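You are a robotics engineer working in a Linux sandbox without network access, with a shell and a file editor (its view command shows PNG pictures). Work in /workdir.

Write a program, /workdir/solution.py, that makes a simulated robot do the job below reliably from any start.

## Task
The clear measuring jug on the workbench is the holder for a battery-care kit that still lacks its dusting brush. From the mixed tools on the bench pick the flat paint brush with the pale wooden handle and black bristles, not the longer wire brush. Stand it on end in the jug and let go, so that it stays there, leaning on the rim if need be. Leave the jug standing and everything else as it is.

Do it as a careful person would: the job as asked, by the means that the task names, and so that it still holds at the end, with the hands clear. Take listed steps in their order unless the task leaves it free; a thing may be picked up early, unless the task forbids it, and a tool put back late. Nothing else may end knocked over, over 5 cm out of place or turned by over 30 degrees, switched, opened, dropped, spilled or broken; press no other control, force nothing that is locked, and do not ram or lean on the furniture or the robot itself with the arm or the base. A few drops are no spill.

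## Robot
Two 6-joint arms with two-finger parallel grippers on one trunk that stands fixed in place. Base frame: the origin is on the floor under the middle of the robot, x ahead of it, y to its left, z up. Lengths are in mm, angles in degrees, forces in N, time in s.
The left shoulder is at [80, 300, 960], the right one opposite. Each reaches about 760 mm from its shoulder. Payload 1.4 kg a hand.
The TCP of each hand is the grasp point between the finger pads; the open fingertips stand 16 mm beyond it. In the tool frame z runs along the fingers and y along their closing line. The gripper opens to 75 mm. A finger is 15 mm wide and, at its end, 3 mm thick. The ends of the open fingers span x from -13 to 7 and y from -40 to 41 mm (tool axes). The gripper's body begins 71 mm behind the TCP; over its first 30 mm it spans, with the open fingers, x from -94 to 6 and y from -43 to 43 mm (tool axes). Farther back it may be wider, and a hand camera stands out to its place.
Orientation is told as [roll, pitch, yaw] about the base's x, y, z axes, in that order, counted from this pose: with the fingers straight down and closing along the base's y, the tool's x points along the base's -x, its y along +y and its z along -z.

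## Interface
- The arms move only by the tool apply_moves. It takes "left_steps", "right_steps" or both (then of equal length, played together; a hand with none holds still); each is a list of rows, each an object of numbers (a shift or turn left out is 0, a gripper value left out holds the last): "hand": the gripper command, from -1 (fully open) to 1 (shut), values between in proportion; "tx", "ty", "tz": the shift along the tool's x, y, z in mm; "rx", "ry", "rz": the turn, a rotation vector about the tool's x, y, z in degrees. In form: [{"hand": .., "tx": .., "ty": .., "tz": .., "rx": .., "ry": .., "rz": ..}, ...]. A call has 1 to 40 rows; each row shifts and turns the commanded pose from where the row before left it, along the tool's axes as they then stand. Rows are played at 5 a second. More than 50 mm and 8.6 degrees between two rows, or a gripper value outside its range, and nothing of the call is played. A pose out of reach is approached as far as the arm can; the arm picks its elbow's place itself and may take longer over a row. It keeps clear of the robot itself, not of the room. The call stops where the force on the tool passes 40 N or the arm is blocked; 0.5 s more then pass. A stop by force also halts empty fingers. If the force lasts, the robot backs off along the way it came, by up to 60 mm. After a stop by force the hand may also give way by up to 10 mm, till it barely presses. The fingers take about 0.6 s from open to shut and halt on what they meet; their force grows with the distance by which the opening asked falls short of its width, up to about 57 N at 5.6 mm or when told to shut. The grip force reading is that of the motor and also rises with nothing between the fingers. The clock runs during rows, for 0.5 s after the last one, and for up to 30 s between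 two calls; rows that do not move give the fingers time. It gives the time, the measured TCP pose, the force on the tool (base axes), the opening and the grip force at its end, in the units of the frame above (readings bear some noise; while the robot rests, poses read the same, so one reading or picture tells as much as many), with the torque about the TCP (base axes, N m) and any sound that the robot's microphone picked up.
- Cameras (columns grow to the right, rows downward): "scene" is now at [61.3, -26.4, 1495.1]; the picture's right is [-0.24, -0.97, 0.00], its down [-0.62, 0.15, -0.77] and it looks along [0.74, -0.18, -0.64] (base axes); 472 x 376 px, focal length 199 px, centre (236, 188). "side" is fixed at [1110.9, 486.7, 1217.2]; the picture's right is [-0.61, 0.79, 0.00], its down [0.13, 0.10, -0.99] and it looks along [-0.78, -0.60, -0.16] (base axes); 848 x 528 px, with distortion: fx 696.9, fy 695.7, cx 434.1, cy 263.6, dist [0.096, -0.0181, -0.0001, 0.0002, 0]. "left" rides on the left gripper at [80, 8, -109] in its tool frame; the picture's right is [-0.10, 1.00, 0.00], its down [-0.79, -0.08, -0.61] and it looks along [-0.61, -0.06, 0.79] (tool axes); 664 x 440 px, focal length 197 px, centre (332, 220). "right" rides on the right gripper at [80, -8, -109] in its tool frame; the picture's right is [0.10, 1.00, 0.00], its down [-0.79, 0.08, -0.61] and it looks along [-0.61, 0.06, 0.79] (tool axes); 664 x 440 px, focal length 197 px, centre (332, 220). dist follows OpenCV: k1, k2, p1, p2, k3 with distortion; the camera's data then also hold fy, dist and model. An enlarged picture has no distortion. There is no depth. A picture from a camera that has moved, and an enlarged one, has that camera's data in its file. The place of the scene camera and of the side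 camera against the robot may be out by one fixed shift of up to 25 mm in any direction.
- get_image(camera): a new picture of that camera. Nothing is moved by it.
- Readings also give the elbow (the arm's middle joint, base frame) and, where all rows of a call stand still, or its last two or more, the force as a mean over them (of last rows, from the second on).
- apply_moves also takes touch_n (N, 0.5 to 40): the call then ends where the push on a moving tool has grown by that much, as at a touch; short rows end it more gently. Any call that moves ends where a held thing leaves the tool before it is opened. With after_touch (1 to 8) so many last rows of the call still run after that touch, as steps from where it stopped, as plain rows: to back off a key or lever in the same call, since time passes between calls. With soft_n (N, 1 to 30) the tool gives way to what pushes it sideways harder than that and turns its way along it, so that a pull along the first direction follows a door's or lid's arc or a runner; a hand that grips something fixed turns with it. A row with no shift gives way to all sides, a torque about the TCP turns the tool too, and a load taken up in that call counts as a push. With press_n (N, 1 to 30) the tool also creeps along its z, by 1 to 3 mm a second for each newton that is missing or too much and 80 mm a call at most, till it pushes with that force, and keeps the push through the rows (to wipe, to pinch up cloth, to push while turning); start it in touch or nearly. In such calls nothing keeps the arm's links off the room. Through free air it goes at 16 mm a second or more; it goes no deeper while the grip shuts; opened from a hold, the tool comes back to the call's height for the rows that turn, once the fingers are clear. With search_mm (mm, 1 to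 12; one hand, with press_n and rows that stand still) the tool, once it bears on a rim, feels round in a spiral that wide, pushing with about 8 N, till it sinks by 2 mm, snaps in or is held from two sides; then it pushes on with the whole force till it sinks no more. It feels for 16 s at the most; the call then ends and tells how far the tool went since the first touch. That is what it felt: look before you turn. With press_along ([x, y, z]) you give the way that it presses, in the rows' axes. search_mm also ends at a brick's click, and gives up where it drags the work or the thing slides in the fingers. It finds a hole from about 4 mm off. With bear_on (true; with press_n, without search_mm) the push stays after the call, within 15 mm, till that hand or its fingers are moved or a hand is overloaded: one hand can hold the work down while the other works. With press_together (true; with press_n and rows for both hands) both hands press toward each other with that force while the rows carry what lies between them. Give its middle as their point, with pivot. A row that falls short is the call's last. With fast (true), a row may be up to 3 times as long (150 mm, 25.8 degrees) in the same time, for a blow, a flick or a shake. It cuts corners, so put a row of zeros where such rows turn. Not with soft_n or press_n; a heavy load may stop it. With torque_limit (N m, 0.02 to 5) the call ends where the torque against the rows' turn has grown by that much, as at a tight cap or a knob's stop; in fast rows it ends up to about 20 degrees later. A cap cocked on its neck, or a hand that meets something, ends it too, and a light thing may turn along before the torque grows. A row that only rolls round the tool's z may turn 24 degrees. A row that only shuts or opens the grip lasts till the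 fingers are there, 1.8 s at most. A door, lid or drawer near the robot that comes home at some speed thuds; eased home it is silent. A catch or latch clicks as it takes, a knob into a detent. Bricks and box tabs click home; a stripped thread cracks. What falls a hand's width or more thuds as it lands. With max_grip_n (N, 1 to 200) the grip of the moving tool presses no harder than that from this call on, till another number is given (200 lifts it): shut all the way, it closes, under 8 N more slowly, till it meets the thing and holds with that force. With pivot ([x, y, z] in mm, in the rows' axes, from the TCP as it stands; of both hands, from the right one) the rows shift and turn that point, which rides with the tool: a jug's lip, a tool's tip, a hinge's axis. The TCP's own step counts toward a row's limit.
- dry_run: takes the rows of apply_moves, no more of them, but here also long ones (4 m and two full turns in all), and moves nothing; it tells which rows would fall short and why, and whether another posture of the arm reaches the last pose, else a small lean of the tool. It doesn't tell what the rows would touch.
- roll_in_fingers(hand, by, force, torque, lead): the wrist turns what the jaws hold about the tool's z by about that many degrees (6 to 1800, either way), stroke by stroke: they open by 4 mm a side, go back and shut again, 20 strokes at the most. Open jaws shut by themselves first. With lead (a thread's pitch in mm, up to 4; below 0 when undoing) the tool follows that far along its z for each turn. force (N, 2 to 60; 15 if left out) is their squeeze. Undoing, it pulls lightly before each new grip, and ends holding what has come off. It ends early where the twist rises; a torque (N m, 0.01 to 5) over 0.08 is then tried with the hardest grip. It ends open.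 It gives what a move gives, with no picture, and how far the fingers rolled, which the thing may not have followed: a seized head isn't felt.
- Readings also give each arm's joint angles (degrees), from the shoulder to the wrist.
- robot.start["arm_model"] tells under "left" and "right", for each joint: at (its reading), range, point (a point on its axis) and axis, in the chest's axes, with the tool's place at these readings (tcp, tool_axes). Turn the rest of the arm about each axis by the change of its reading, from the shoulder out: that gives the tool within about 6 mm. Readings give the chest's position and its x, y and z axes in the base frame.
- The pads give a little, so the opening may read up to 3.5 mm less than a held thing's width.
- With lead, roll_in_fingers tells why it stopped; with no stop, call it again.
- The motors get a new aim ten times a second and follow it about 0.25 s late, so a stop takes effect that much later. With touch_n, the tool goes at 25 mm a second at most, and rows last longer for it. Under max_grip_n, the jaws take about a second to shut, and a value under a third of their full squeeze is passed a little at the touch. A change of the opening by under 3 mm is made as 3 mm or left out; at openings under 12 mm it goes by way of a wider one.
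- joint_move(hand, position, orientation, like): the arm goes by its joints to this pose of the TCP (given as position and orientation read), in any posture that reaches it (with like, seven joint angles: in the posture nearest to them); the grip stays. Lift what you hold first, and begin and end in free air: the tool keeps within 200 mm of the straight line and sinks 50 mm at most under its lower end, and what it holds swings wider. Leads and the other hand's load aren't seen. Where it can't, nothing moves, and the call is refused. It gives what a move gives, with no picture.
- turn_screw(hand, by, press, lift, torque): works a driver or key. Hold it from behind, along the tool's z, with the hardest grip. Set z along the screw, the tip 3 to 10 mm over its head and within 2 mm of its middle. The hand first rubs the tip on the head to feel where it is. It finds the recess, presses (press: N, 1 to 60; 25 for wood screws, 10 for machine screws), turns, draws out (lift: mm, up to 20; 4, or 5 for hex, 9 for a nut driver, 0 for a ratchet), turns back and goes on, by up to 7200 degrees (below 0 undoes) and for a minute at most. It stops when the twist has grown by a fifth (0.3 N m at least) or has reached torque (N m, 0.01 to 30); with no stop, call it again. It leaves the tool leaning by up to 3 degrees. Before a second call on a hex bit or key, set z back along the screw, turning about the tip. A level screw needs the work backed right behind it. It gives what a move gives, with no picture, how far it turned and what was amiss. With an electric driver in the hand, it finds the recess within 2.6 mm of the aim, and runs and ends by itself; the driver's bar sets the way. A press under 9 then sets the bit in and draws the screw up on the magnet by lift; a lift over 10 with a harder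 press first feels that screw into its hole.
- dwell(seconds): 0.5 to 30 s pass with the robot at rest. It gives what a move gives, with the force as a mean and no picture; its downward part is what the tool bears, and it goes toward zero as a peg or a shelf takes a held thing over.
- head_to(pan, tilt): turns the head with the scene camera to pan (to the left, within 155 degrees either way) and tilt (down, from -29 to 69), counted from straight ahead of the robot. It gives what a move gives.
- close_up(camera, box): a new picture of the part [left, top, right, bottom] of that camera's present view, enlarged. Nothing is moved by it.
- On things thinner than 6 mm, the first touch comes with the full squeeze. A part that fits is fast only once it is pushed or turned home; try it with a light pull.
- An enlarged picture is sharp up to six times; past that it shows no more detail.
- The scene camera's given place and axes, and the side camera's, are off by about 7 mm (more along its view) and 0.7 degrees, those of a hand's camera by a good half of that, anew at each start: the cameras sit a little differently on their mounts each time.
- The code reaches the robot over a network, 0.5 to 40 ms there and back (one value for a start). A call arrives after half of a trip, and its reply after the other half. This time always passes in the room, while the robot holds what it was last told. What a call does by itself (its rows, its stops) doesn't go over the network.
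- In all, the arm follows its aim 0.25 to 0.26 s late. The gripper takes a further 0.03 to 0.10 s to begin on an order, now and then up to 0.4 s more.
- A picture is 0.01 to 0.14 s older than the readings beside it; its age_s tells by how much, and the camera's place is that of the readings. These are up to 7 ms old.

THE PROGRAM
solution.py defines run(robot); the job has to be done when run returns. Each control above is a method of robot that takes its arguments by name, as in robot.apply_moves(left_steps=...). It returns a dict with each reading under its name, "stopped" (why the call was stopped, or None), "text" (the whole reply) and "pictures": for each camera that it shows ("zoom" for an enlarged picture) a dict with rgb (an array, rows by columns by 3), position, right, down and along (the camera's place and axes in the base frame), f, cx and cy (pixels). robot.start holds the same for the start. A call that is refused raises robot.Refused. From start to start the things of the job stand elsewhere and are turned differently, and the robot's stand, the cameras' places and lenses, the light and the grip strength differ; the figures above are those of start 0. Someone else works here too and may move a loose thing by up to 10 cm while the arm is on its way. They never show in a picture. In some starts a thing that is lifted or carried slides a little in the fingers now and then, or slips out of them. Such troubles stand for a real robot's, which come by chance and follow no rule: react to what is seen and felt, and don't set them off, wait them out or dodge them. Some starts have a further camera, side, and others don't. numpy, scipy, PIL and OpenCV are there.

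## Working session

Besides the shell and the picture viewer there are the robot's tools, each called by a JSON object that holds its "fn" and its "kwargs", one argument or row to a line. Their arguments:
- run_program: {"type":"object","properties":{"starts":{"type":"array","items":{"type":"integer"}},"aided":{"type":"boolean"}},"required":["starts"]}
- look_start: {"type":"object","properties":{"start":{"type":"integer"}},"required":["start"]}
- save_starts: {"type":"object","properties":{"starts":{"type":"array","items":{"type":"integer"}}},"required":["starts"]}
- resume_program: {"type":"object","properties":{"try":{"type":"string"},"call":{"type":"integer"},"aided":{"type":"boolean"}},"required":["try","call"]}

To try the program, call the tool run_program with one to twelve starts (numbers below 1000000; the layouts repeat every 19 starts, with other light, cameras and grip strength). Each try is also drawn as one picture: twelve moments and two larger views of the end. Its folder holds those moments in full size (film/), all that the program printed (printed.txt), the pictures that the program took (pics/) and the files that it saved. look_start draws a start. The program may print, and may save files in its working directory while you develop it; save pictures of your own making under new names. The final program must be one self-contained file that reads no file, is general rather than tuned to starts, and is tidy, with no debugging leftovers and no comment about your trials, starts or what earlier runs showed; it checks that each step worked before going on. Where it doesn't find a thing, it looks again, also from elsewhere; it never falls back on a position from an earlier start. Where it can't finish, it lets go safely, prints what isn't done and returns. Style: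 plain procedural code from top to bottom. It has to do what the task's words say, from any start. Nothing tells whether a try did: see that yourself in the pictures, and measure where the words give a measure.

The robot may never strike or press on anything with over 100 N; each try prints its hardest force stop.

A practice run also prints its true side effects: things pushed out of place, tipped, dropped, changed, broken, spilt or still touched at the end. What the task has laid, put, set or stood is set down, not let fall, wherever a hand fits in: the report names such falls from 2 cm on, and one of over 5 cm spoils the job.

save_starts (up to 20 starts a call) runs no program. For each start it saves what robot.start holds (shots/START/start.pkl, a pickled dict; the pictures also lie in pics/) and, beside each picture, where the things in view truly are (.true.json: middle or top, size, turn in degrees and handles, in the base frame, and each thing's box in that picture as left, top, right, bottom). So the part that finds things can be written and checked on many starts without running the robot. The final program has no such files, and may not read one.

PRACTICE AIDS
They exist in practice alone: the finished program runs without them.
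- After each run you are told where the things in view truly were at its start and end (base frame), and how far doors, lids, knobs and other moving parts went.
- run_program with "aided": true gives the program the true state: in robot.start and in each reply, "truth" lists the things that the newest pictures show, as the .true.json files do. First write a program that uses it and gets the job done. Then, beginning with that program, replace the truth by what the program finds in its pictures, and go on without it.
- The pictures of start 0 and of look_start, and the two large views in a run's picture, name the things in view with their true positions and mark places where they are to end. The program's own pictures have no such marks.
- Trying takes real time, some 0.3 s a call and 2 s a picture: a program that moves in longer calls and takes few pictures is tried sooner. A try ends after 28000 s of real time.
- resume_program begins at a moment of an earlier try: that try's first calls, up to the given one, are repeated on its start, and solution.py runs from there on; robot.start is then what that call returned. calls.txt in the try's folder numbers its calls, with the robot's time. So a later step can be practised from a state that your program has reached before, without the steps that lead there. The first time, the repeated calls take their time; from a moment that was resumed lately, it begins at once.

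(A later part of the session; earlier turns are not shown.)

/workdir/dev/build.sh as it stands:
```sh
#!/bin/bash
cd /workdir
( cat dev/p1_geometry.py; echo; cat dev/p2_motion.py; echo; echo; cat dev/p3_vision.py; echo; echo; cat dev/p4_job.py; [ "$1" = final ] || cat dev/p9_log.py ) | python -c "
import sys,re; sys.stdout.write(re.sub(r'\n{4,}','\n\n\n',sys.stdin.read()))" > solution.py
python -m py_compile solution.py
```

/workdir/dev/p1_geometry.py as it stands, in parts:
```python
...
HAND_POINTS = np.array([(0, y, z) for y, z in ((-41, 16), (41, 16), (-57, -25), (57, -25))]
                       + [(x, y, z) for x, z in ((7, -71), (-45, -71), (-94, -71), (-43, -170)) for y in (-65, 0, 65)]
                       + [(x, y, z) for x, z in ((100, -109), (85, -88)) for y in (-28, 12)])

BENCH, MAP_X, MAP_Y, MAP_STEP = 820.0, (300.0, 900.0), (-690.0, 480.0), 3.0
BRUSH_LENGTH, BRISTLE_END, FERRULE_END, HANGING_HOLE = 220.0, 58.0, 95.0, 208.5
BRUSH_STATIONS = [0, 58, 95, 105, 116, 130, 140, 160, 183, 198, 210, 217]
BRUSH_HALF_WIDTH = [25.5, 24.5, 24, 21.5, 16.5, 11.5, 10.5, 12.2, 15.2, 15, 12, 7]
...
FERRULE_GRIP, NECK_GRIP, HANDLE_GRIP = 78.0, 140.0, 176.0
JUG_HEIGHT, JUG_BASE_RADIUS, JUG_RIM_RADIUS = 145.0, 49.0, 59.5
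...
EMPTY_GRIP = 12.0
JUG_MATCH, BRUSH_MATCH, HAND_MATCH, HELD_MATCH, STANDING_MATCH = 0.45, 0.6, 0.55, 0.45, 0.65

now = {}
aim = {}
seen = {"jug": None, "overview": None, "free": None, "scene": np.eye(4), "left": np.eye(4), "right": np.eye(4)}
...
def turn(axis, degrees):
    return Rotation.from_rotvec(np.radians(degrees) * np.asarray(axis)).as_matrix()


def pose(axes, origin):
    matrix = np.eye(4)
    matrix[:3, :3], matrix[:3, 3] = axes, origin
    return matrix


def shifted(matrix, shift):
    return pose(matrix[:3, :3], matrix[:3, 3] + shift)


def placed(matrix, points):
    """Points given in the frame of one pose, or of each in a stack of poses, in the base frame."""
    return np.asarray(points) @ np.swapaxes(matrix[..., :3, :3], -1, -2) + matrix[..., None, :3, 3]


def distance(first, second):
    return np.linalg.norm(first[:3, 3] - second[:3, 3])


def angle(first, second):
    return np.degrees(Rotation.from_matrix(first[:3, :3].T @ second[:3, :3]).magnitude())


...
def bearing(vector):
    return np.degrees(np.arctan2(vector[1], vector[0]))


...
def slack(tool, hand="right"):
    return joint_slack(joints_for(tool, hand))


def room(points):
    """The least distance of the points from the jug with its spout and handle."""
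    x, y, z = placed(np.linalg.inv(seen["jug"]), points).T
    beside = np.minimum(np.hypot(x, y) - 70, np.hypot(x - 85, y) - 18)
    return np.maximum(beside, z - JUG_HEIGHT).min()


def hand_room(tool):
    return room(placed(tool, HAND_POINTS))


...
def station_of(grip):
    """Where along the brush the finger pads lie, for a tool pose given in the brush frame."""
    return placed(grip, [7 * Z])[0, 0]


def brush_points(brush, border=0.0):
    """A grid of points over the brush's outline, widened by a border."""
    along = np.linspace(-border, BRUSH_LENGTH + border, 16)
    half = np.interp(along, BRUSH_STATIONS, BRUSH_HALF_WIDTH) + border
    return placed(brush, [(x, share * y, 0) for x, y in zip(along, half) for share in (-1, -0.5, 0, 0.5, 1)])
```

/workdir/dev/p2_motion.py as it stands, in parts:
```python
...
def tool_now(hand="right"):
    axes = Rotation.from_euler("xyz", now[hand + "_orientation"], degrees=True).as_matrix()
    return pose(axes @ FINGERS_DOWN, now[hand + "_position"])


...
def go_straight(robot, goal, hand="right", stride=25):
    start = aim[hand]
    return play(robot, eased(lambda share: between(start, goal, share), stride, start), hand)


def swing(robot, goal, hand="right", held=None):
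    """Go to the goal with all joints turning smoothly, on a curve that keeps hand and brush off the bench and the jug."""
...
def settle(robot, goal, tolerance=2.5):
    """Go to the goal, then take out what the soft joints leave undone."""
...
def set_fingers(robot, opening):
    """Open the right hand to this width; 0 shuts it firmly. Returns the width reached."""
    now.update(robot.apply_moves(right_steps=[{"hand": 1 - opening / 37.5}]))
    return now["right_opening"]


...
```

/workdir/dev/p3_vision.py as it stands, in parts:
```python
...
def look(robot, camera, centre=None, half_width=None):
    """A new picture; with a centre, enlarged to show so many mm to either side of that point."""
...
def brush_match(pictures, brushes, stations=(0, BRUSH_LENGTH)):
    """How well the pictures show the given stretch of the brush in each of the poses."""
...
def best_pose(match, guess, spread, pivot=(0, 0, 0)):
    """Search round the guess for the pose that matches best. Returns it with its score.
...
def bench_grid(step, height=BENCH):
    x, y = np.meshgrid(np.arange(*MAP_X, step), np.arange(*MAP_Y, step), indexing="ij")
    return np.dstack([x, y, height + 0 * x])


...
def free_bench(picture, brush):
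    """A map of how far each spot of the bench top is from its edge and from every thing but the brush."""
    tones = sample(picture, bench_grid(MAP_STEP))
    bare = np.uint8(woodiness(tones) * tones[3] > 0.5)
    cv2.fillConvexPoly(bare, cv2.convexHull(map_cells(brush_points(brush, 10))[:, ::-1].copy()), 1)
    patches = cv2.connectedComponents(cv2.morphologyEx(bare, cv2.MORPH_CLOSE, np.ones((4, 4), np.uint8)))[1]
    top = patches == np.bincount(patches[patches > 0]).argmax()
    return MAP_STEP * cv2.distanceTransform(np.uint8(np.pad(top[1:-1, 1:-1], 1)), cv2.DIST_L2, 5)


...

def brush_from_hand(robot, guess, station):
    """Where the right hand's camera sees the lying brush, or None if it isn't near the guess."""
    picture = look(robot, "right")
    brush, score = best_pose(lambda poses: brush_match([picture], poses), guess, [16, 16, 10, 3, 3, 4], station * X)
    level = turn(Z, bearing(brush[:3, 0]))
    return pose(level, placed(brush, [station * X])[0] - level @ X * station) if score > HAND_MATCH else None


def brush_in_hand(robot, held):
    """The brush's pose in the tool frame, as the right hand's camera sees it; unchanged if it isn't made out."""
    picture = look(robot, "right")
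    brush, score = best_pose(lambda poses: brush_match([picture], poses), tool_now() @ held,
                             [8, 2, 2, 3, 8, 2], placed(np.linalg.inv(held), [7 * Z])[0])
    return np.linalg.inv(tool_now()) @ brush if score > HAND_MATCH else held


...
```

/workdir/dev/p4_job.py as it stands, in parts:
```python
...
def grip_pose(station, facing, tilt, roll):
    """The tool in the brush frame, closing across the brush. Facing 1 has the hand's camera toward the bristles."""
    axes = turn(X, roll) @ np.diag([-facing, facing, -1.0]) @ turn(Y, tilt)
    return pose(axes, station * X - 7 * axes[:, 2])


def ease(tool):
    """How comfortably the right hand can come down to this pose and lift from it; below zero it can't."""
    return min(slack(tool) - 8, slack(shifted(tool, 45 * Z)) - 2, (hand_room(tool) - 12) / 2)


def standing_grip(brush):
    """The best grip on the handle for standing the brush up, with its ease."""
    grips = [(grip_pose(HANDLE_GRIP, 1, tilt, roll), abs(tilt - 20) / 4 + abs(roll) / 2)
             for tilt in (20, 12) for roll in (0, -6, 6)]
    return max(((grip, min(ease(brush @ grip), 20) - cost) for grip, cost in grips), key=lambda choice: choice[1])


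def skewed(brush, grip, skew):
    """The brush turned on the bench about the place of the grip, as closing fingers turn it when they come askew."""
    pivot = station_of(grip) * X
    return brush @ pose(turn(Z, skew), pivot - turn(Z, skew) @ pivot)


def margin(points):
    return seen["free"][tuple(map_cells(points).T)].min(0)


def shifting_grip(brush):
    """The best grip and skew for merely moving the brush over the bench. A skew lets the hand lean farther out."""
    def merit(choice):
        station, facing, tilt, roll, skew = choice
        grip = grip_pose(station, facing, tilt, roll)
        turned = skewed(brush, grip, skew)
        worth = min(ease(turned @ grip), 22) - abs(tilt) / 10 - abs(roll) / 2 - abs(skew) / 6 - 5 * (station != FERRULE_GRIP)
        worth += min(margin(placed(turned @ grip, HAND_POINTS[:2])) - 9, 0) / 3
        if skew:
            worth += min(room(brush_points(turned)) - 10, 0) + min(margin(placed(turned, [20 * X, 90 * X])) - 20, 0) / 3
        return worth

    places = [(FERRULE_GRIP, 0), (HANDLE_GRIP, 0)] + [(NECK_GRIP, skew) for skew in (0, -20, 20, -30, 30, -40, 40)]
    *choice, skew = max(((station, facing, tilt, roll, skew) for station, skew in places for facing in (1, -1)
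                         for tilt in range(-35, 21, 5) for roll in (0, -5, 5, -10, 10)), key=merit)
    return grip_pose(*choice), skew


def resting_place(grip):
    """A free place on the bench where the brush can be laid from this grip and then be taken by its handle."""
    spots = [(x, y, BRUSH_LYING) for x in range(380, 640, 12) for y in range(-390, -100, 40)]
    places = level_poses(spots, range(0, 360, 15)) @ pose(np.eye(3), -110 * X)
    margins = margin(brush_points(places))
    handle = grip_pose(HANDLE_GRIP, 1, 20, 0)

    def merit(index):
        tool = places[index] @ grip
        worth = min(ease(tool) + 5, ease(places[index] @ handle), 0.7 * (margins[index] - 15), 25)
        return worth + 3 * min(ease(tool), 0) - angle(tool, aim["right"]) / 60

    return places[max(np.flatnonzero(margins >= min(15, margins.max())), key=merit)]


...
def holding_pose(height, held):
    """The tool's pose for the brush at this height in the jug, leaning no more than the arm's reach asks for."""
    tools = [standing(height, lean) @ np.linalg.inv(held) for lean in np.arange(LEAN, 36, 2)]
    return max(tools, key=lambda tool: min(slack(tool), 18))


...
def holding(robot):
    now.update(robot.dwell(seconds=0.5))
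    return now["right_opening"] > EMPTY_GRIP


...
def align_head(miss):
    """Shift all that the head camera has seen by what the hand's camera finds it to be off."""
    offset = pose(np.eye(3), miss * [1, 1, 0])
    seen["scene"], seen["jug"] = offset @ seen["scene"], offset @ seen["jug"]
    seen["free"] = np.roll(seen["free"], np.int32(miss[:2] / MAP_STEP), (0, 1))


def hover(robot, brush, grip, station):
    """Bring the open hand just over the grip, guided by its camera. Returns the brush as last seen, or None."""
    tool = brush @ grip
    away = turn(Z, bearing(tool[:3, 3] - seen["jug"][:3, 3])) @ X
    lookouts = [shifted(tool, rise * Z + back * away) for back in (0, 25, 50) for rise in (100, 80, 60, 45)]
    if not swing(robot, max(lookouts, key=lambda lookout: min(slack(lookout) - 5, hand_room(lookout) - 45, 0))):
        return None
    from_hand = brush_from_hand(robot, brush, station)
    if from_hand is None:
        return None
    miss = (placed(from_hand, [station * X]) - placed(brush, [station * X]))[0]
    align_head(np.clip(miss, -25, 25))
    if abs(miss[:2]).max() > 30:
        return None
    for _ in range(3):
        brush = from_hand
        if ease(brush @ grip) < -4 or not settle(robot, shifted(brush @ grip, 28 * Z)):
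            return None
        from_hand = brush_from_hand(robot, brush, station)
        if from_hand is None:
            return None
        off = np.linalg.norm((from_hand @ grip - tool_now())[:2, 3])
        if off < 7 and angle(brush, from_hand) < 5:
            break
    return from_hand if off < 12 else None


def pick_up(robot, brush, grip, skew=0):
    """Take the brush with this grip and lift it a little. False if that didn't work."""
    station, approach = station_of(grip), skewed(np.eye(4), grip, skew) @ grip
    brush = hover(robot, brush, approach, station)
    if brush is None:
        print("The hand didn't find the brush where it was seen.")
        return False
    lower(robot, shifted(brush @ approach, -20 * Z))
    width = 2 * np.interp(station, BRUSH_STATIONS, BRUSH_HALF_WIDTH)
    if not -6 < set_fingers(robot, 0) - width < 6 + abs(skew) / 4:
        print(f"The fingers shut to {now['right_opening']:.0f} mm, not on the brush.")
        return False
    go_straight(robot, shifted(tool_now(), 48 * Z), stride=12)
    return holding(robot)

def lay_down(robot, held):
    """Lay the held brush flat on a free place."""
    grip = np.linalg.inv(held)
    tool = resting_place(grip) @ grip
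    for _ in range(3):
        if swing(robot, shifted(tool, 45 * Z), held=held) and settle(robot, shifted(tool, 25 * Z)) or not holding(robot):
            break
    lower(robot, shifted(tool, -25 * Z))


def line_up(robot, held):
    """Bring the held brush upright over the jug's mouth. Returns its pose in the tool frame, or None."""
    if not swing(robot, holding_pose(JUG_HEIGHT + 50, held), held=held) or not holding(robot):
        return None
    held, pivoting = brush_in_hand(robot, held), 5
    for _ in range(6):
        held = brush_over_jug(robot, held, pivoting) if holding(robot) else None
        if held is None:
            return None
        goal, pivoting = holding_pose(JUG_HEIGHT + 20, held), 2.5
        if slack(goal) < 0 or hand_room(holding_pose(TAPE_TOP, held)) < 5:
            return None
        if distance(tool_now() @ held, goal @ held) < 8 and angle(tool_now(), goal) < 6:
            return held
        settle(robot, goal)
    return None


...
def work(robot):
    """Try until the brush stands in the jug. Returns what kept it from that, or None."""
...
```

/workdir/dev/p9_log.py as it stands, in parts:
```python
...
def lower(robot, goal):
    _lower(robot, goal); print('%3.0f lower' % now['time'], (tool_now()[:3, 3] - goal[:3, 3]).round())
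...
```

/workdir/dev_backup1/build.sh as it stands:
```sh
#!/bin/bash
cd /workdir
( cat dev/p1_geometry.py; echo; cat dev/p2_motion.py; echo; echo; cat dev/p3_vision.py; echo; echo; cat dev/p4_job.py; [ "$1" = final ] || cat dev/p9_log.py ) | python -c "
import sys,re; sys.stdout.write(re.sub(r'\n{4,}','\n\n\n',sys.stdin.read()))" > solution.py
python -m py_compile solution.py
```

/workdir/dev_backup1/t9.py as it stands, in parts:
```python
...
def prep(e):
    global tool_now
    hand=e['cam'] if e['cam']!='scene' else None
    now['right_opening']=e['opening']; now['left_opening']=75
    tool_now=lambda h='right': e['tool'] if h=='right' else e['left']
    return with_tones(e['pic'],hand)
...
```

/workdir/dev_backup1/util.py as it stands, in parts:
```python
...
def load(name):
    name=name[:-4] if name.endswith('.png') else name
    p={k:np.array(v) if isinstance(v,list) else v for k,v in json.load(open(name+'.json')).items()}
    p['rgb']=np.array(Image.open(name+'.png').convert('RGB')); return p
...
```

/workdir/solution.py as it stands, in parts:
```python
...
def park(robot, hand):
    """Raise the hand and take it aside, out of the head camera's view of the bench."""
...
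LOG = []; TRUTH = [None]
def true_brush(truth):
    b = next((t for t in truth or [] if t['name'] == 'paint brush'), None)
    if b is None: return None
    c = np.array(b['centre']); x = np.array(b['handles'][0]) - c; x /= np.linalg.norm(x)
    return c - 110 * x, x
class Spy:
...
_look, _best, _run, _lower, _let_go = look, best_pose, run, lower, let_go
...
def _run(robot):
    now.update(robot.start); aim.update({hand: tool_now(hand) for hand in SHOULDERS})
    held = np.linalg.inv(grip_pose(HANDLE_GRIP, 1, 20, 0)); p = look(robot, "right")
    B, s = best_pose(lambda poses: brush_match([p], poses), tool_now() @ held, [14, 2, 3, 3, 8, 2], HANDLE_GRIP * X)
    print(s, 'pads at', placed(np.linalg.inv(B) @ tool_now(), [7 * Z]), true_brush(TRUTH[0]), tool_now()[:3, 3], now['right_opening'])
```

{"fn": "resume_program", "kwargs": {
  "try": "016_start14",
  "call": 34,
  "aided": true
}}

```text
start 14: the program ran to its end; ended at 45 s after 1 calls; force stops 0; side effects: paint brush is still touched; picture: runs/017_start14/film.png
truly, at the start (base frame, mm): paint brush middle [498.0, -135.0, 828.0], turned -55.0 degrees; measuring jug middle [580.0, 135.0, 892.0], turned -90.0 degrees; cross screwdriver middle [470.0, 220.0, 835.0], turned -90.0 degrees; insulating tape middle [610.0, 300.0, 829.0], turned -90.0 degrees; insulating tape middle [580.0, 150.0, 833.0], turned -90.0 degrees; right bench drawer middle [641.0, -337.0, 701.0], slid to 0.0 (shut 0.0, open 360.0); middle bench drawer middle [641.0, 230.0, 701.0], slid to 0.0 (shut 0.0, open 360.0); left red link clamp middle [715.0, 291.0, 827.0], turned -90.0 degrees; wing nut of the black inverter clamp middle [723.0, -299.0, 827.0], turned to 0.0 degrees (shut 0.0, open 180.0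); right red link clamp middle [715.0, -211.0, 827.0], turned 90.0 degrees; wing nut of the right red link clamp middle [732.0, -241.0, 828.0], turned to -0.0 degrees (shut 0.0, open 180.0); black inverter clamp middle [740.0, -329.0, 827.0], turned -90.0 degrees; left black link clamp middle [785.0, 291.0, 827.0], turned -90.0 degrees; right black link clamp middle [785.0, -211.0, 827.0], turned 90.0 degrees; red link cable middle [723.0, 40.0, 826.0]; multimeter middle [816.0, 415.0, 837.0], turned -90.0 degrees
truly, at the end (base frame, mm): paint brush middle [521.0, -196.0, 861.0], turned -49.0 degrees; measuring jug middle [580.0, 135.0, 892.0], turned -90.0 degrees; right red link clamp middle [715.0, -211.0, 827.0], turned 90.0 degrees; wing nut of the right red link clamp middle [732.0, -241.0, 828.0], turned to -0.0 degrees (shut 0.0, open 180.0); cross screwdriver middle [470.0, 220.0, 835.0], turned -90.0 degrees; wing nut of the black inverter clamp middle [723.0, -299.0, 827.0], turned to 0.0 degrees (shut 0.0, open 180.0); right bench drawer middle [641.0, -337.0, 701.0], slid to 0.0 (shut 0.0, open 360.0); red link cable middle [723.0, 40.0, 826.0]; insulating tape middle [580.0, 150.0, 833.0], turned -90.0 degrees; right black link clamp middle [785.0, -211.0, 827.0], turned 90.0 degrees; black inverter clamp middle [740.0, -329.0, 827.0], turned -90.0 degrees; insulating tape middle [610.0, 300.0, 829.0], turned -90.0 degrees; black link cable middle [793.0, 40.0, 826.0]; red meter probe middle [879.0, -139.0, 828.0], turned -36.0 degrees; left red link clamp middle [715.0, 291.0, 827.0], turned -90.0 degrees; middle bench drawer middle [641.0, 230.0, 701.0], slid to 0.0 (shut 0.0, open 360.0)
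truly, parts that move: right bench drawer slides from 0 (shut) to 360 (open) mm: 0 at the start, 0 to 0 on the way, 0 at the end; middle bench drawer slides from 0 (shut) to 360 (open) mm: 0 at the start, 0 to 0 on the way, 0 at the end; wing nut of the black inverter clamp turns from 0 (shut) to 180 (open) degrees: 0 at the start, 0 to 0 on the way, 0 at the end; wing nut of the right red link clamp turns from 0 (shut) to 180 (open) degrees: -0 at the start, -0 to -0 on the way, -0 at the end
0.6425649155795183 pads at [[173.    5.4  -0.6]] (array([ 592.6, -279.5,  859.3]), array([-0.7,  0.8,  0. ])) [ 480.  -142.7  871.9] 30.2
```

```bash
cd /workdir; python - <<'E'
def sub(p,a,b):
    s=open(p).read(); assert s.count(a)==1,(p,a,s.count(a)); open(p,'w').write(s.replace(a,b))
p='dev/p3_vision.py'
sub(p,'''    top = patches == np.bincount(patches[patches > 0]).argmax()
''','''    board = patches == np.bincount(patches[patches > 0]).argmax()
    top = board & (np.cumsum(board, axis=0) * MAP_STEP > BENCH_FRONT_FACE)
''')
s=open(p).read(); a=s.index('def brush_from_hand'); b=s.index('def brush_in_hand')
s=s[:a]+'''def brush_from_hand(robot, guess, station, doubt):
    """Where the right hand's camera sees the lying brush, or None if it isn't near the guess.

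    The doubt scales how far the guess's height and tilt may be off.
    """
    picture = look(robot, "right")
    spread = [16, 16, 10 * doubt, 3 * doubt, 3 * doubt, 4]
    brush, score = best_pose(lambda poses: brush_match([picture], poses), guess, spread, station * X)
    return brush if score > HAND_MATCH else None


'''+s[b:]
open(p,'w').write(s)
p='dev/p1_geometry.py'
sub(p,'''BENCH, MAP_X, MAP_Y, MAP_STEP = 820.0, (300.0, 900.0), (-690.0, 480.0), 3.0
''','''BENCH, BENCH_FRONT_FACE = 820.0, 21.0
MAP_X, MAP_Y, MAP_STEP = (300.0, 900.0), (-690.0, 480.0), 3.0
''')
sub(p,'''def brush_points(brush, border=0.0):''','''def levelled(brush, station):
    """The brush lying exactly level, with this station of it kept in place."""
    level = turn(Z, bearing(brush[:3, 0]))
    return pose(level, placed(brush, [station * X])[0] - level @ X * station)


def brush_points(brush, border=0.0):''')
p='dev/p4_job.py'
s=open(p).read(); a=s.index('def hover'); b=s.index('def lay_down')
s=s[:a]+'''def hover(robot, brush, grip, station):
    """Bring the open hand just over the brush, guided by its camera. Returns the tool's pose for the grip, or None."""
    tool = brush @ grip
    away = turn(Z, bearing(tool[:3, 3] - seen["jug"][:3, 3])) @ X
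    lookouts = [shifted(tool, rise * Z + back * away) for back in (0, 25, 50) for rise in (100, 80, 60, 45)]
    if not swing(robot, max(lookouts, key=lambda lookout: min(slack(lookout) - 5, hand_room(lookout) - 45, 0))):
        return None
    from_hand = brush_from_hand(robot, brush, station, 1)
    if from_hand is None:
        return None
    miss = (placed(from_hand, [station * X]) - placed(brush, [station * X]))[0]
    align_head(np.clip(miss, -25, 25))
    if abs(miss[:2]).max() > 32:
        return None
    tool = levelled(from_hand, station) @ grip
    for tolerance in (7, 7, 7, 12):
        before = tool
        if ease(tool) < -4 or not settle(robot, shifted(tool, 28 * Z)):
            return None
        from_hand = brush_from_hand(robot, from_hand, station, 0.35)
        if from_hand is None:
            return None
        tool = levelled(from_hand, station) @ grip
        if np.linalg.norm((tool - tool_now())[:2, 3]) < tolerance and angle(before, tool) < 5:
            return tool
    return None


def pick_up(robot, brush, grip, skew=0):
    """Take the brush with this grip and lift it a little. False if that didn't work."""
    station = station_of(grip)
    tool = hover(robot, brush, skewed(np.eye(4), grip, skew) @ grip, station)
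    if tool is None:
        print("The hand didn't find the brush where it was seen.")
        return False
    width = 2 * np.interp(station, BRUSH_STATIONS, BRUSH_HALF_WIDTH)
    opening = min(width + 27 + abs(skew), 75)
    set_fingers(robot, opening)
    lower(robot, shifted(tool, -20 * Z))
    for _ in range(3):
        excess = set_fingers(robot, 0) - width
        if -6 < excess < 6 + abs(skew) / 4:
            go_straight(robot, shifted(tool_now(), 48 * Z), stride=12)
            return holding(robot)
        print(f"The fingers shut to {now['right_opening']:.0f} mm, not on the brush.")
        set_fingers(robot, opening)
        if excess < 0 or not settle(robot, shifted(tool_now(), 6 * Z)):
            break
    return False


'''+s[b:]
s=s.replace("holding_pose(JUG_HEIGHT + 50, held)","holding_pose(JUG_HEIGHT + 65, held)")
open(p,'w').write(s)
E
dev/build.sh; cat > dev/t21.py <<'E'
__name__='lib'
exec(open('dev/t9.py').read()); exec(open('dev/p4_job.py').read())
held=np.linalg.inv(grip_pose(176,1,20,0)); held2=np.linalg.inv(grip_pose(176,1,12,6))
for jx,jy in ((530,50),(530,150),(580,150),(630,100),(630,150),(680,200),(700,100),(480,0),(630,250)):
    seen['jug']=pose(turn(Z,-90),[jx,jy,BENCH])
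    print(jx,jy,[[round(slack(holding_pose(h,H))) for h in (210,195,165,110,23)]+[round(hand_room(holding_pose(23,H)))] for H in (held,held2)])
# low looks with the tighter prior
for d in ('runs/016_start14','runs/015_start1','runs/015_start5','runs/016_start16','runs/015_start8'):
    prev=None
    for e in pickle.load(open(d+'/log.pkl','rb')):
        if e['tag']=='survey': prev=None
        if e['tag']=='brush_from_hand':
            f=e['fits'][0]
            if prev is None: prev=f['pose']; continue
            p=prep(e); B,s=best_pose(lambda b:brush_match([p],b),prev,[16,16,3.5,1.05,1.05,4],f['pivot'])
            def dd(P): D=np.linalg.inv(prev)@P; return np.r_[placed(D,[f['pivot']])[0]-f['pivot'],Rotation.from_matrix(D[:3,:3]).as_rotvec(degrees=True)].round()
            print(d[9:],'%.0f old %.2f'%(e['time'],f['score']),dd(f['pose']),'new %.2f'%s,dd(B)); prev=B
E
python dev/t21.py
```

```text
530 50 [[64, 68, 63, 52, 39, 47], [64, 61, 54, 45, 29, 45]]
530 150 [[46, 50, 58, 69, 50, 47], [57, 61, 65, 53, 35, 45]]
580 150 [[31, 37, 46, 58, 54, 47], [45, 49, 56, 56, 39, 45]]
630 100 [[27, 33, 42, 55, 55, 47], [41, 45, 53, 57, 40, 45]]
630 150 [[19, 26, 28, 43, 57, 47], [27, 33, 41, 52, 45, 45]]
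680 200 [[18, 24, 26, 26, 22, 47], [22, 19, 21, 22, 30, 45]]
700 100 [[20, 26, 20, 29, 45, 47], [18, 24, 26, 40, 50, 45]]
480 0 [[59, 56, 48, 37, 23, 47], [50, 47, 40, 30, 18, 45]]
630 250 [[21, 18, 21, 21, 25, 47], [25, 23, 24, 25, 33, 45]]
start14 30 old 0.61 [-63.   4. -17.   1.   3.  -0.] new 0.57 [-59.   2.  -2.  -0.  -0.  -1.]
start14 33 old 0.64 [-11.   5. -14.  -1.  10.   1.] new 0.60 [-7.  9.  4. -1.  0.  3.]
start14 34 old 0.65 [ -3.  -3. -18.   2.  11.  -3.] new 0.62 [ 2.  1.  3. -0.  2.  1.]
start14 93 old 0.67 [ -4.  -1. -16.   2.   6.   1.] new 0.66 [-0. -4. -1.  0.  0. -1.]
start14 152 old 0.69 [-1. -3. -2. -0.  1. -0.] new 0.69 [-1. -3. -0.  0.  0. -0.]
start1 20 old 0.77 [-2. -1. -4.  4.  8. -2.] new 0.73 [ 3. -1. -0.  0. -0. -2.]
start1 71 old 0.56 [-49. -26.  -2.  -3.  -5.  -3.] new 0.56 [-52. -25.   5.  -0.   0.  -2.]
start1 74 old 0.71 [-35.  33.  -8.   0.  -2.   2.] new 0.71 [-35.  33.  -8.   0.  -0.   2.]
start1 77 old 0.77 [-1.  1. -2. -1. -1. -1.] new 0.77 [-1.  1. -3. -0. -0. -1.]
start5 23 old 0.70 [-5. -7.  1.  1.  2.  0.] new 0.70 [-4. -7.  1.  1.  1.  0.]
start5 24 old 0.71 [-1.  0.  1.  2.  0.  0.] new 0.71 [-1.  1.  0.  1. -0. -0.]
start5 80 old 0.71 [-2. -2. -4. -0.  2. -0.] new 0.70 [-3.  3. -3. -0.  0.  3.]
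start16 22 old 0.69 [-15. -52.  -1.   0.  -0.  -0.] new 0.69 [-15. -52.  -1.   0.  -0.  -0.]
start16 24 old 0.68 [ 3. -1. -0. -0. -1.  1.] new 0.68 [ 3. -1. -0.  0. -0.  1.]
start16 75 old 0.67 [-2. -4.  1.  1. -1. -0.] new 0.67 [-2. -4.  0.  1. -1. -0.]
start16 124 old 0.67 [ 0. -4.  1.  3. -1. -0.] new 0.67 [ 0. -4.  1. -0. -0. -0.]
start16 174 old 0.68 [ 0. -4.  0.  0. -0. -0.] new 0.68 [ 0. -4.  0.  0. -0. -0.]
start16 224 old 0.75 [-0. -4. -1.  1. -1.  0.] new 0.75 [-0. -4. -1.  0. -0.  0.]
start8 18 old 0.73 [ 2. -3.  2.  1.  1. -1.] new 0.73 [ 2. -3.  2.  0.  1. -1.]
start8 68 old 0.53 [-52.  17.   1.  -2.  -2.  -3.] new 0.53 [-52.  16.   1.   0.   0.  -2.]
start8 99 old 0.65 [ 2.  1.  1. -1. -3.  0.] new 0.65 [ 2.  1. -1.  0. -0.  0.]
```

```bash
cd /workdir; python - <<'E'
def sub(p,a,b):
    s=open(p).read(); assert s.count(a)==1,(p,a,s.count(a)); open(p,'w').write(s.replace(a,b))
p='dev/p3_vision.py'
sub(p,'''    """Where the right hand's camera sees the lying brush, or None if it isn't near the guess.
''','''    """Where near the guess the right hand's camera sees the lying brush, with the score of that.
''')
sub(p,'''    brush, score = best_pose(lambda poses: brush_match([picture], poses), guess, spread, station * X)
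    return brush if score > HAND_MATCH else None
''','''    return best_pose(lambda poses: brush_match([picture], poses), guess, spread, station * X)
''')
sub(p,'HELD_MATCH','NEAR_MATCH')
sub('dev/p1_geometry.py','HELD_MATCH, STANDING_MATCH = 0.45, 0.6, 0.55, 0.45, 0.65','NEAR_MATCH, STANDING_MATCH = 0.45, 0.6, 0.55, 0.47, 0.65')
p='dev/p4_job.py'
sub(p,'''    from_hand = brush_from_hand(robot, brush, station, 1)
    if from_hand is None:
''','''    from_hand, score = brush_from_hand(robot, brush, station, 1)
    if score < HAND_MATCH:
''')
sub(p,'''        before = tool
        if ease(tool) < -4 or not settle(robot, shifted(tool, 28 * Z)):
            return None
        from_hand = brush_from_hand(robot, from_hand, station, 0.35)
        if from_hand is None:
            return None
        tool = levelled(from_hand, station) @ grip
''','''        if ease(tool) < -4 or not settle(robot, shifted(tool, 28 * Z)):
            return None
        from_hand, score = brush_from_hand(robot, from_hand, station, 0.35)
        before, tool = tool, levelled(from_hand, station) @ grip
        if score < NEAR_MATCH or distance(before, tool) > 20:
            return None
''')
E
dev/build.sh; cat dev/t17.py | head -50
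```

```text
__name__='lib'
exec(open('dev/t9.py').read()); exec(open('dev/p4_job.py').read())
seen['jug']=J=pose(turn(Z,-90),[580,100,820]); G=bench_grid(3); seen['free']=np.maximum(np.minimum(G[...,0]-(J[0,3]-160),J[0,3]+128-G[...,0]),0)
for c,y in(((634,-204),-98),((665,-206),-98),((620,-88),90),((571,-119),172),((654,-152),98)):
    B=pose(turn(Z,y),[*c,828.5])@pose(np.eye(3),-110*X); t=time.time(); g,k=shifting_grip(B); aim['right']=skewed(B,g,k)@g; P=resting_place(g)
    print(station_of(g),g[:3,2]*57,k,ease(aim['right']),placed(P,[110*X]),bearing(P[:3,0]),ease(P@g),standing_grip(P)[1],time.time()-t)
for jug in((630,150),(630,50),(530,50),(700,200)):
    seen['jug']=pose(turn(Z,-90),[*jug,820]); held=np.linalg.inv(grip_pose(176,1,20,0))
    print(jug,[(round(np.degrees(np.arccos((holding_pose(h,held)@held)[2,0]))),round(slack(holding_pose(h,held))),round(hand_room(holding_pose(h,held)))) for h in(195,165,110,50,23)])
```

```bash
cd /workdir; cat > dev/t22.py <<'E'
__name__='lib'
exec(open('dev/t9.py').read()); exec(open('dev/p4_job.py').read())
rng=np.random.default_rng(1); G=bench_grid(3); out=0; N=0; rows=[]
for k in range(120):
    jx,jy=rng.choice([530,580,630]),rng.choice([50,100,150])
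    seen['jug']=J=pose(turn(Z,-90),[jx,jy,820]); seen['free']=np.maximum(np.minimum(np.minimum(G[...,0]-(jx-150),jx+118-G[...,0]),np.hypot(G[...,0]-jx,G[...,1]-jy+20)-80),0)
    while True:
        c=np.array([jx+rng.uniform(-85,10),jy+rng.uniform(-350,-180)]); a=rng.uniform(0,6.283); c=c+rng.uniform(50,100)*np.array([np.cos(a),np.sin(a)])
        B=pose(turn(Z,rng.uniform(0,360)),[*c,828.5])@pose(np.eye(3),-110*X); P=brush_points(B)
        if P[:,0].min()>jx-160 and P[:,0].max()<jx+125 and room(P)>0: break
    N+=1
    if standing_grip(B)[1]>=2: continue
    g,sk=shifting_grip(B); e=ease(skewed(B,g,sk)@g)
    if e<-4: out+=1; print('OUT',jx,jy,c.round(),round(bearing(B[:3,0])),'%.0f'%e,'room %.0f'%hand_room(skewed(B,g,sk)@g)); continue
    aim['right']=skewed(B,g,sk)@g; P=resting_place(g)
    rows.append((jx,sk,station_of(g),e,ease(P@g),margin(brush_points(P)).min(),standing_grip(P)[1],min(standing_grip(shifted(P,[dx,0,0]))[1] for dx in(-12,12))))
    if rows[-1][-1]<2 or rows[-1][5]<22 or rows[-1][4]<3: print(np.array(rows[-1]),placed(P,[110*X])[0],round(bearing(P[:3,0])))
rows=np.array(rows); print(N,out,len(rows),'skewed',(rows[:,1]!=0).sum()); print(np.percentile(rows[:,3:],[0,10,50],axis=0))
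E
time python dev/t22.py
```

```text
[630.  -30.  140.   26.    1.1  30.   15.2  13. ] [ 536.  -350.   828.5] 90
OUT 630 50 [ 698. -158.] -80 -20 room 0
OUT 630 50 [ 687. -321.] -70 -20 room 141
[630.  -40.  140.   28.9   1.1  30.   15.2  13. ] [ 536.  -350.   828.5] 90
OUT 630 150 [694. -77.] -77 -20 room 3
[630.    0.   78.   14.5   0.5  30.   13.9  11.1] [ 536.  -270.   828.5] -90
[630.    0.   78.   23.3   3.   18.   14.5  12. ] [ 524.  -310.   828.5] 90
[630.    0.   78.   32.6   4.1  18.   14.5  12. ] [ 524.  -310.   828.5] 90
OUT 630 50 [ 668. -166.] 107 -20 room 56
[630.  -40.  140.    3.5   1.3  42.   16.8  13.7] [ 548.  -390.   828.5] 90
[630.    0.   78.   28.5   4.1  18.   14.5  12. ] [ 524.  -310.   828.5] 90
[630.  -40.  140.    4.8   1.3  42.   16.8  13.7] [ 548.  -390.   828.5] 90
[630.    0.   78.   23.6   1.7  30.   17.   14.7] [ 536.  -230.   828.5] -90
[630.    0.   78.   23.5   0.5  30.   13.9  11.1] [ 536.  -270.   828.5] -90
[630.    0.   78.   27.4   0.5  30.   13.9  11.1] [ 536.  -270.   828.5] -90
OUT 630 150 [ 665. -169.] 83 -20 room 149
[630.    0.   78.   33.3   1.   30.   15.2  13. ] [ 536.  -350.   828.5] 90
120 5 88 skewed 10
[[ 2.6  0.5 18.  13.9 11.1]
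 [15.3  2.6 30.  16.1 13.5]
 [23.3 13.  44.  18.  17. ]]
real	1m7.727s
user	1m6.502s
sys	0m0.293s
```

```bash
cd /workdir; python - <<'E'
p='dev/p4_job.py'; s=open(p).read(); a=s.index('def shifting_grip'); b=s.index('def resting_place')
s=s[:a]+'''def shifting_grip(brush):
    """The best grip and skew for merely moving the brush over the bench.

    The slim neck can be taken with the hand askew and rolled, which lets the arm reach farther out.
    """
    def merit(choice):
        station, facing, tilt, roll, skew = choice
        grip = grip_pose(station, facing, tilt, roll)
        turned = skewed(brush, grip, skew)
        worth = min(ease(turned @ grip), 22) + min(margin(placed(turned @ grip, HAND_POINTS[:2])) - 9, 0) / 3
        if skew:
            worth += min(room(brush_points(turned)) - 10, 0) + min(margin(placed(turned, [20 * X, 90 * X])) - 20, 0) / 3
        return worth - abs(tilt) / 10 - abs(roll) / 2 - roll ** 2 / 40 - abs(skew) / 6 - 5 * (station != FERRULE_GRIP)

    ways = list(itertools.product((FERRULE_GRIP, HANDLE_GRIP), (1, -1), range(-35, 21, 5), range(-10, 11, 5), [0]))
    ways += itertools.product([NECK_GRIP], (1, -1), range(-35, 21, 5), range(-20, 21, 5), (0, -20, 20, -30, 30, -40, 40))
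    *way, skew = max(ways, key=merit)
    return grip_pose(*way), skew


'''+s[b:]
open(p,'w').write(s)
E
dev/build.sh; cat > dev/t23.py <<'E'
__name__='lib'
exec(open('dev/t9.py').read()); exec(open('dev/p4_job.py').read()); G=bench_grid(3)
for jx,jy,c,h in((630,50,(698,-158),-80),(630,50,(687,-321),-70),(630,150,(694,-77),-77),(630,50,(668,-166),107),(630,150,(665,-169),83),(580,100,(634,-204),-98),(580,100,(654,-200),-98),(580,100,(677,-230),-98),(580,150,(660,-103),90),(580,100,(672,-137),98),(580,100,(640,-137),98),(630,100,(730,-196),50)):
    seen['jug']=J=pose(turn(Z,-90),[jx,jy,820]); seen['free']=np.maximum(np.minimum(np.minimum(G[...,0]-(jx-150),jx+118-G[...,0]),np.hypot(G[...,0]-jx,G[...,1]-jy+20)-80),0)
    B=pose(turn(Z,h),[*c,828.5])@pose(np.eye(3),-110*X); t=time.time(); g,sk=shifting_grip(B); e=ease(skewed(B,g,sk)@g); t=time.time()-t
    aim['right']=skewed(B,g,sk)@g; P=resting_place(g)
    print(c,h,'s',round(station_of(g)),(g[:3,2]*57.3)[:2].round(),sk,'ease %.0f lay %.0f then %.0f  %.1fs'%(e,ease(P@g),standing_grip(P)[1],t))
E
python dev/t23.py
```

```text
(698, -158) -80 s 78 [0. 0.] 0 ease -20 lay 8 then 17  0.6s
(687, -321) -70 s 78 [0. 0.] 0 ease -20 lay 8 then 17  0.5s
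(694, -77) -77 s 78 [0. 0.] 0 ease -20 lay 8 then 17  0.5s
(668, -166) 107 s 140 [ 33. -16.] -30 ease 16 lay 6 then 15  0.5s
(665, -169) 83 s 140 [ 33. -16.] -30 ease 20 lay 6 then 15  0.5s
(634, -204) -98 s 140 [-33.   8.] -20 ease 28 lay 29 then 20  0.5s
(654, -200) -98 s 140 [-33.   8.] -30 ease 22 lay 29 then 20  0.5s
(677, -230) -98 s 140 [-33.  12.] -40 ease 22 lay 29 then 20  0.5s
(660, -103) 90 s 78 [0. 0.] 0 ease -20 lay 10 then 17  0.5s
(672, -137) 98 s 78 [0. 0.] 0 ease -20 lay 10 then 18  0.6s
(640, -137) 98 s 140 [ 33. -16.] -20 ease 24 lay 12 then 17  0.5s
(730, -196) 50 s 78 [0. 0.] 0 ease -20 lay 10 then 17  0.5s
```

```bash
cd /workdir; dev/build.sh; cat >> solution.py <<'E'

_sg, _sh, FORCED = standing_grip, shifting_grip, [0]
def standing_grip(brush):
    g, m = _sg(brush); return g, (m if FORCED[0] else 0)
def shifting_grip(brush):
    if FORCED[0]: return _sh(brush)
    for dx in range(130, -1, -10):
        B = shifted(brush, dx * X); g, k = _sh(B)
        if ease(skewed(B, g, k) @ g) > 0: return g, k
_ld = lay_down
def lay_down(robot, held):
    FORCED[0] = 1; look(robot, 'right'); t = true_brush(TRUTH[0]); g = tool_now() @ held
    print('held true', t[0].round(), t[1] * 57.3, 'nominal', g[:3, 3].round(), g[:3, 0] * 57.3)
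    _ld(robot, held); look(robot, 'right'); print('laid', true_brush(TRUTH[0])[0].round(), true_brush(TRUTH[0])[1] * 57.3); set_fingers(robot, 75); raise SystemExit
def run(robot):
    try: _run(Spy(robot))
    except SystemExit: park(robot, 'right')
    finally: pickle.dump(LOG, open('log.pkl', 'wb'))
E
python -m py_compile solution.py
```

```text
(no output)
```

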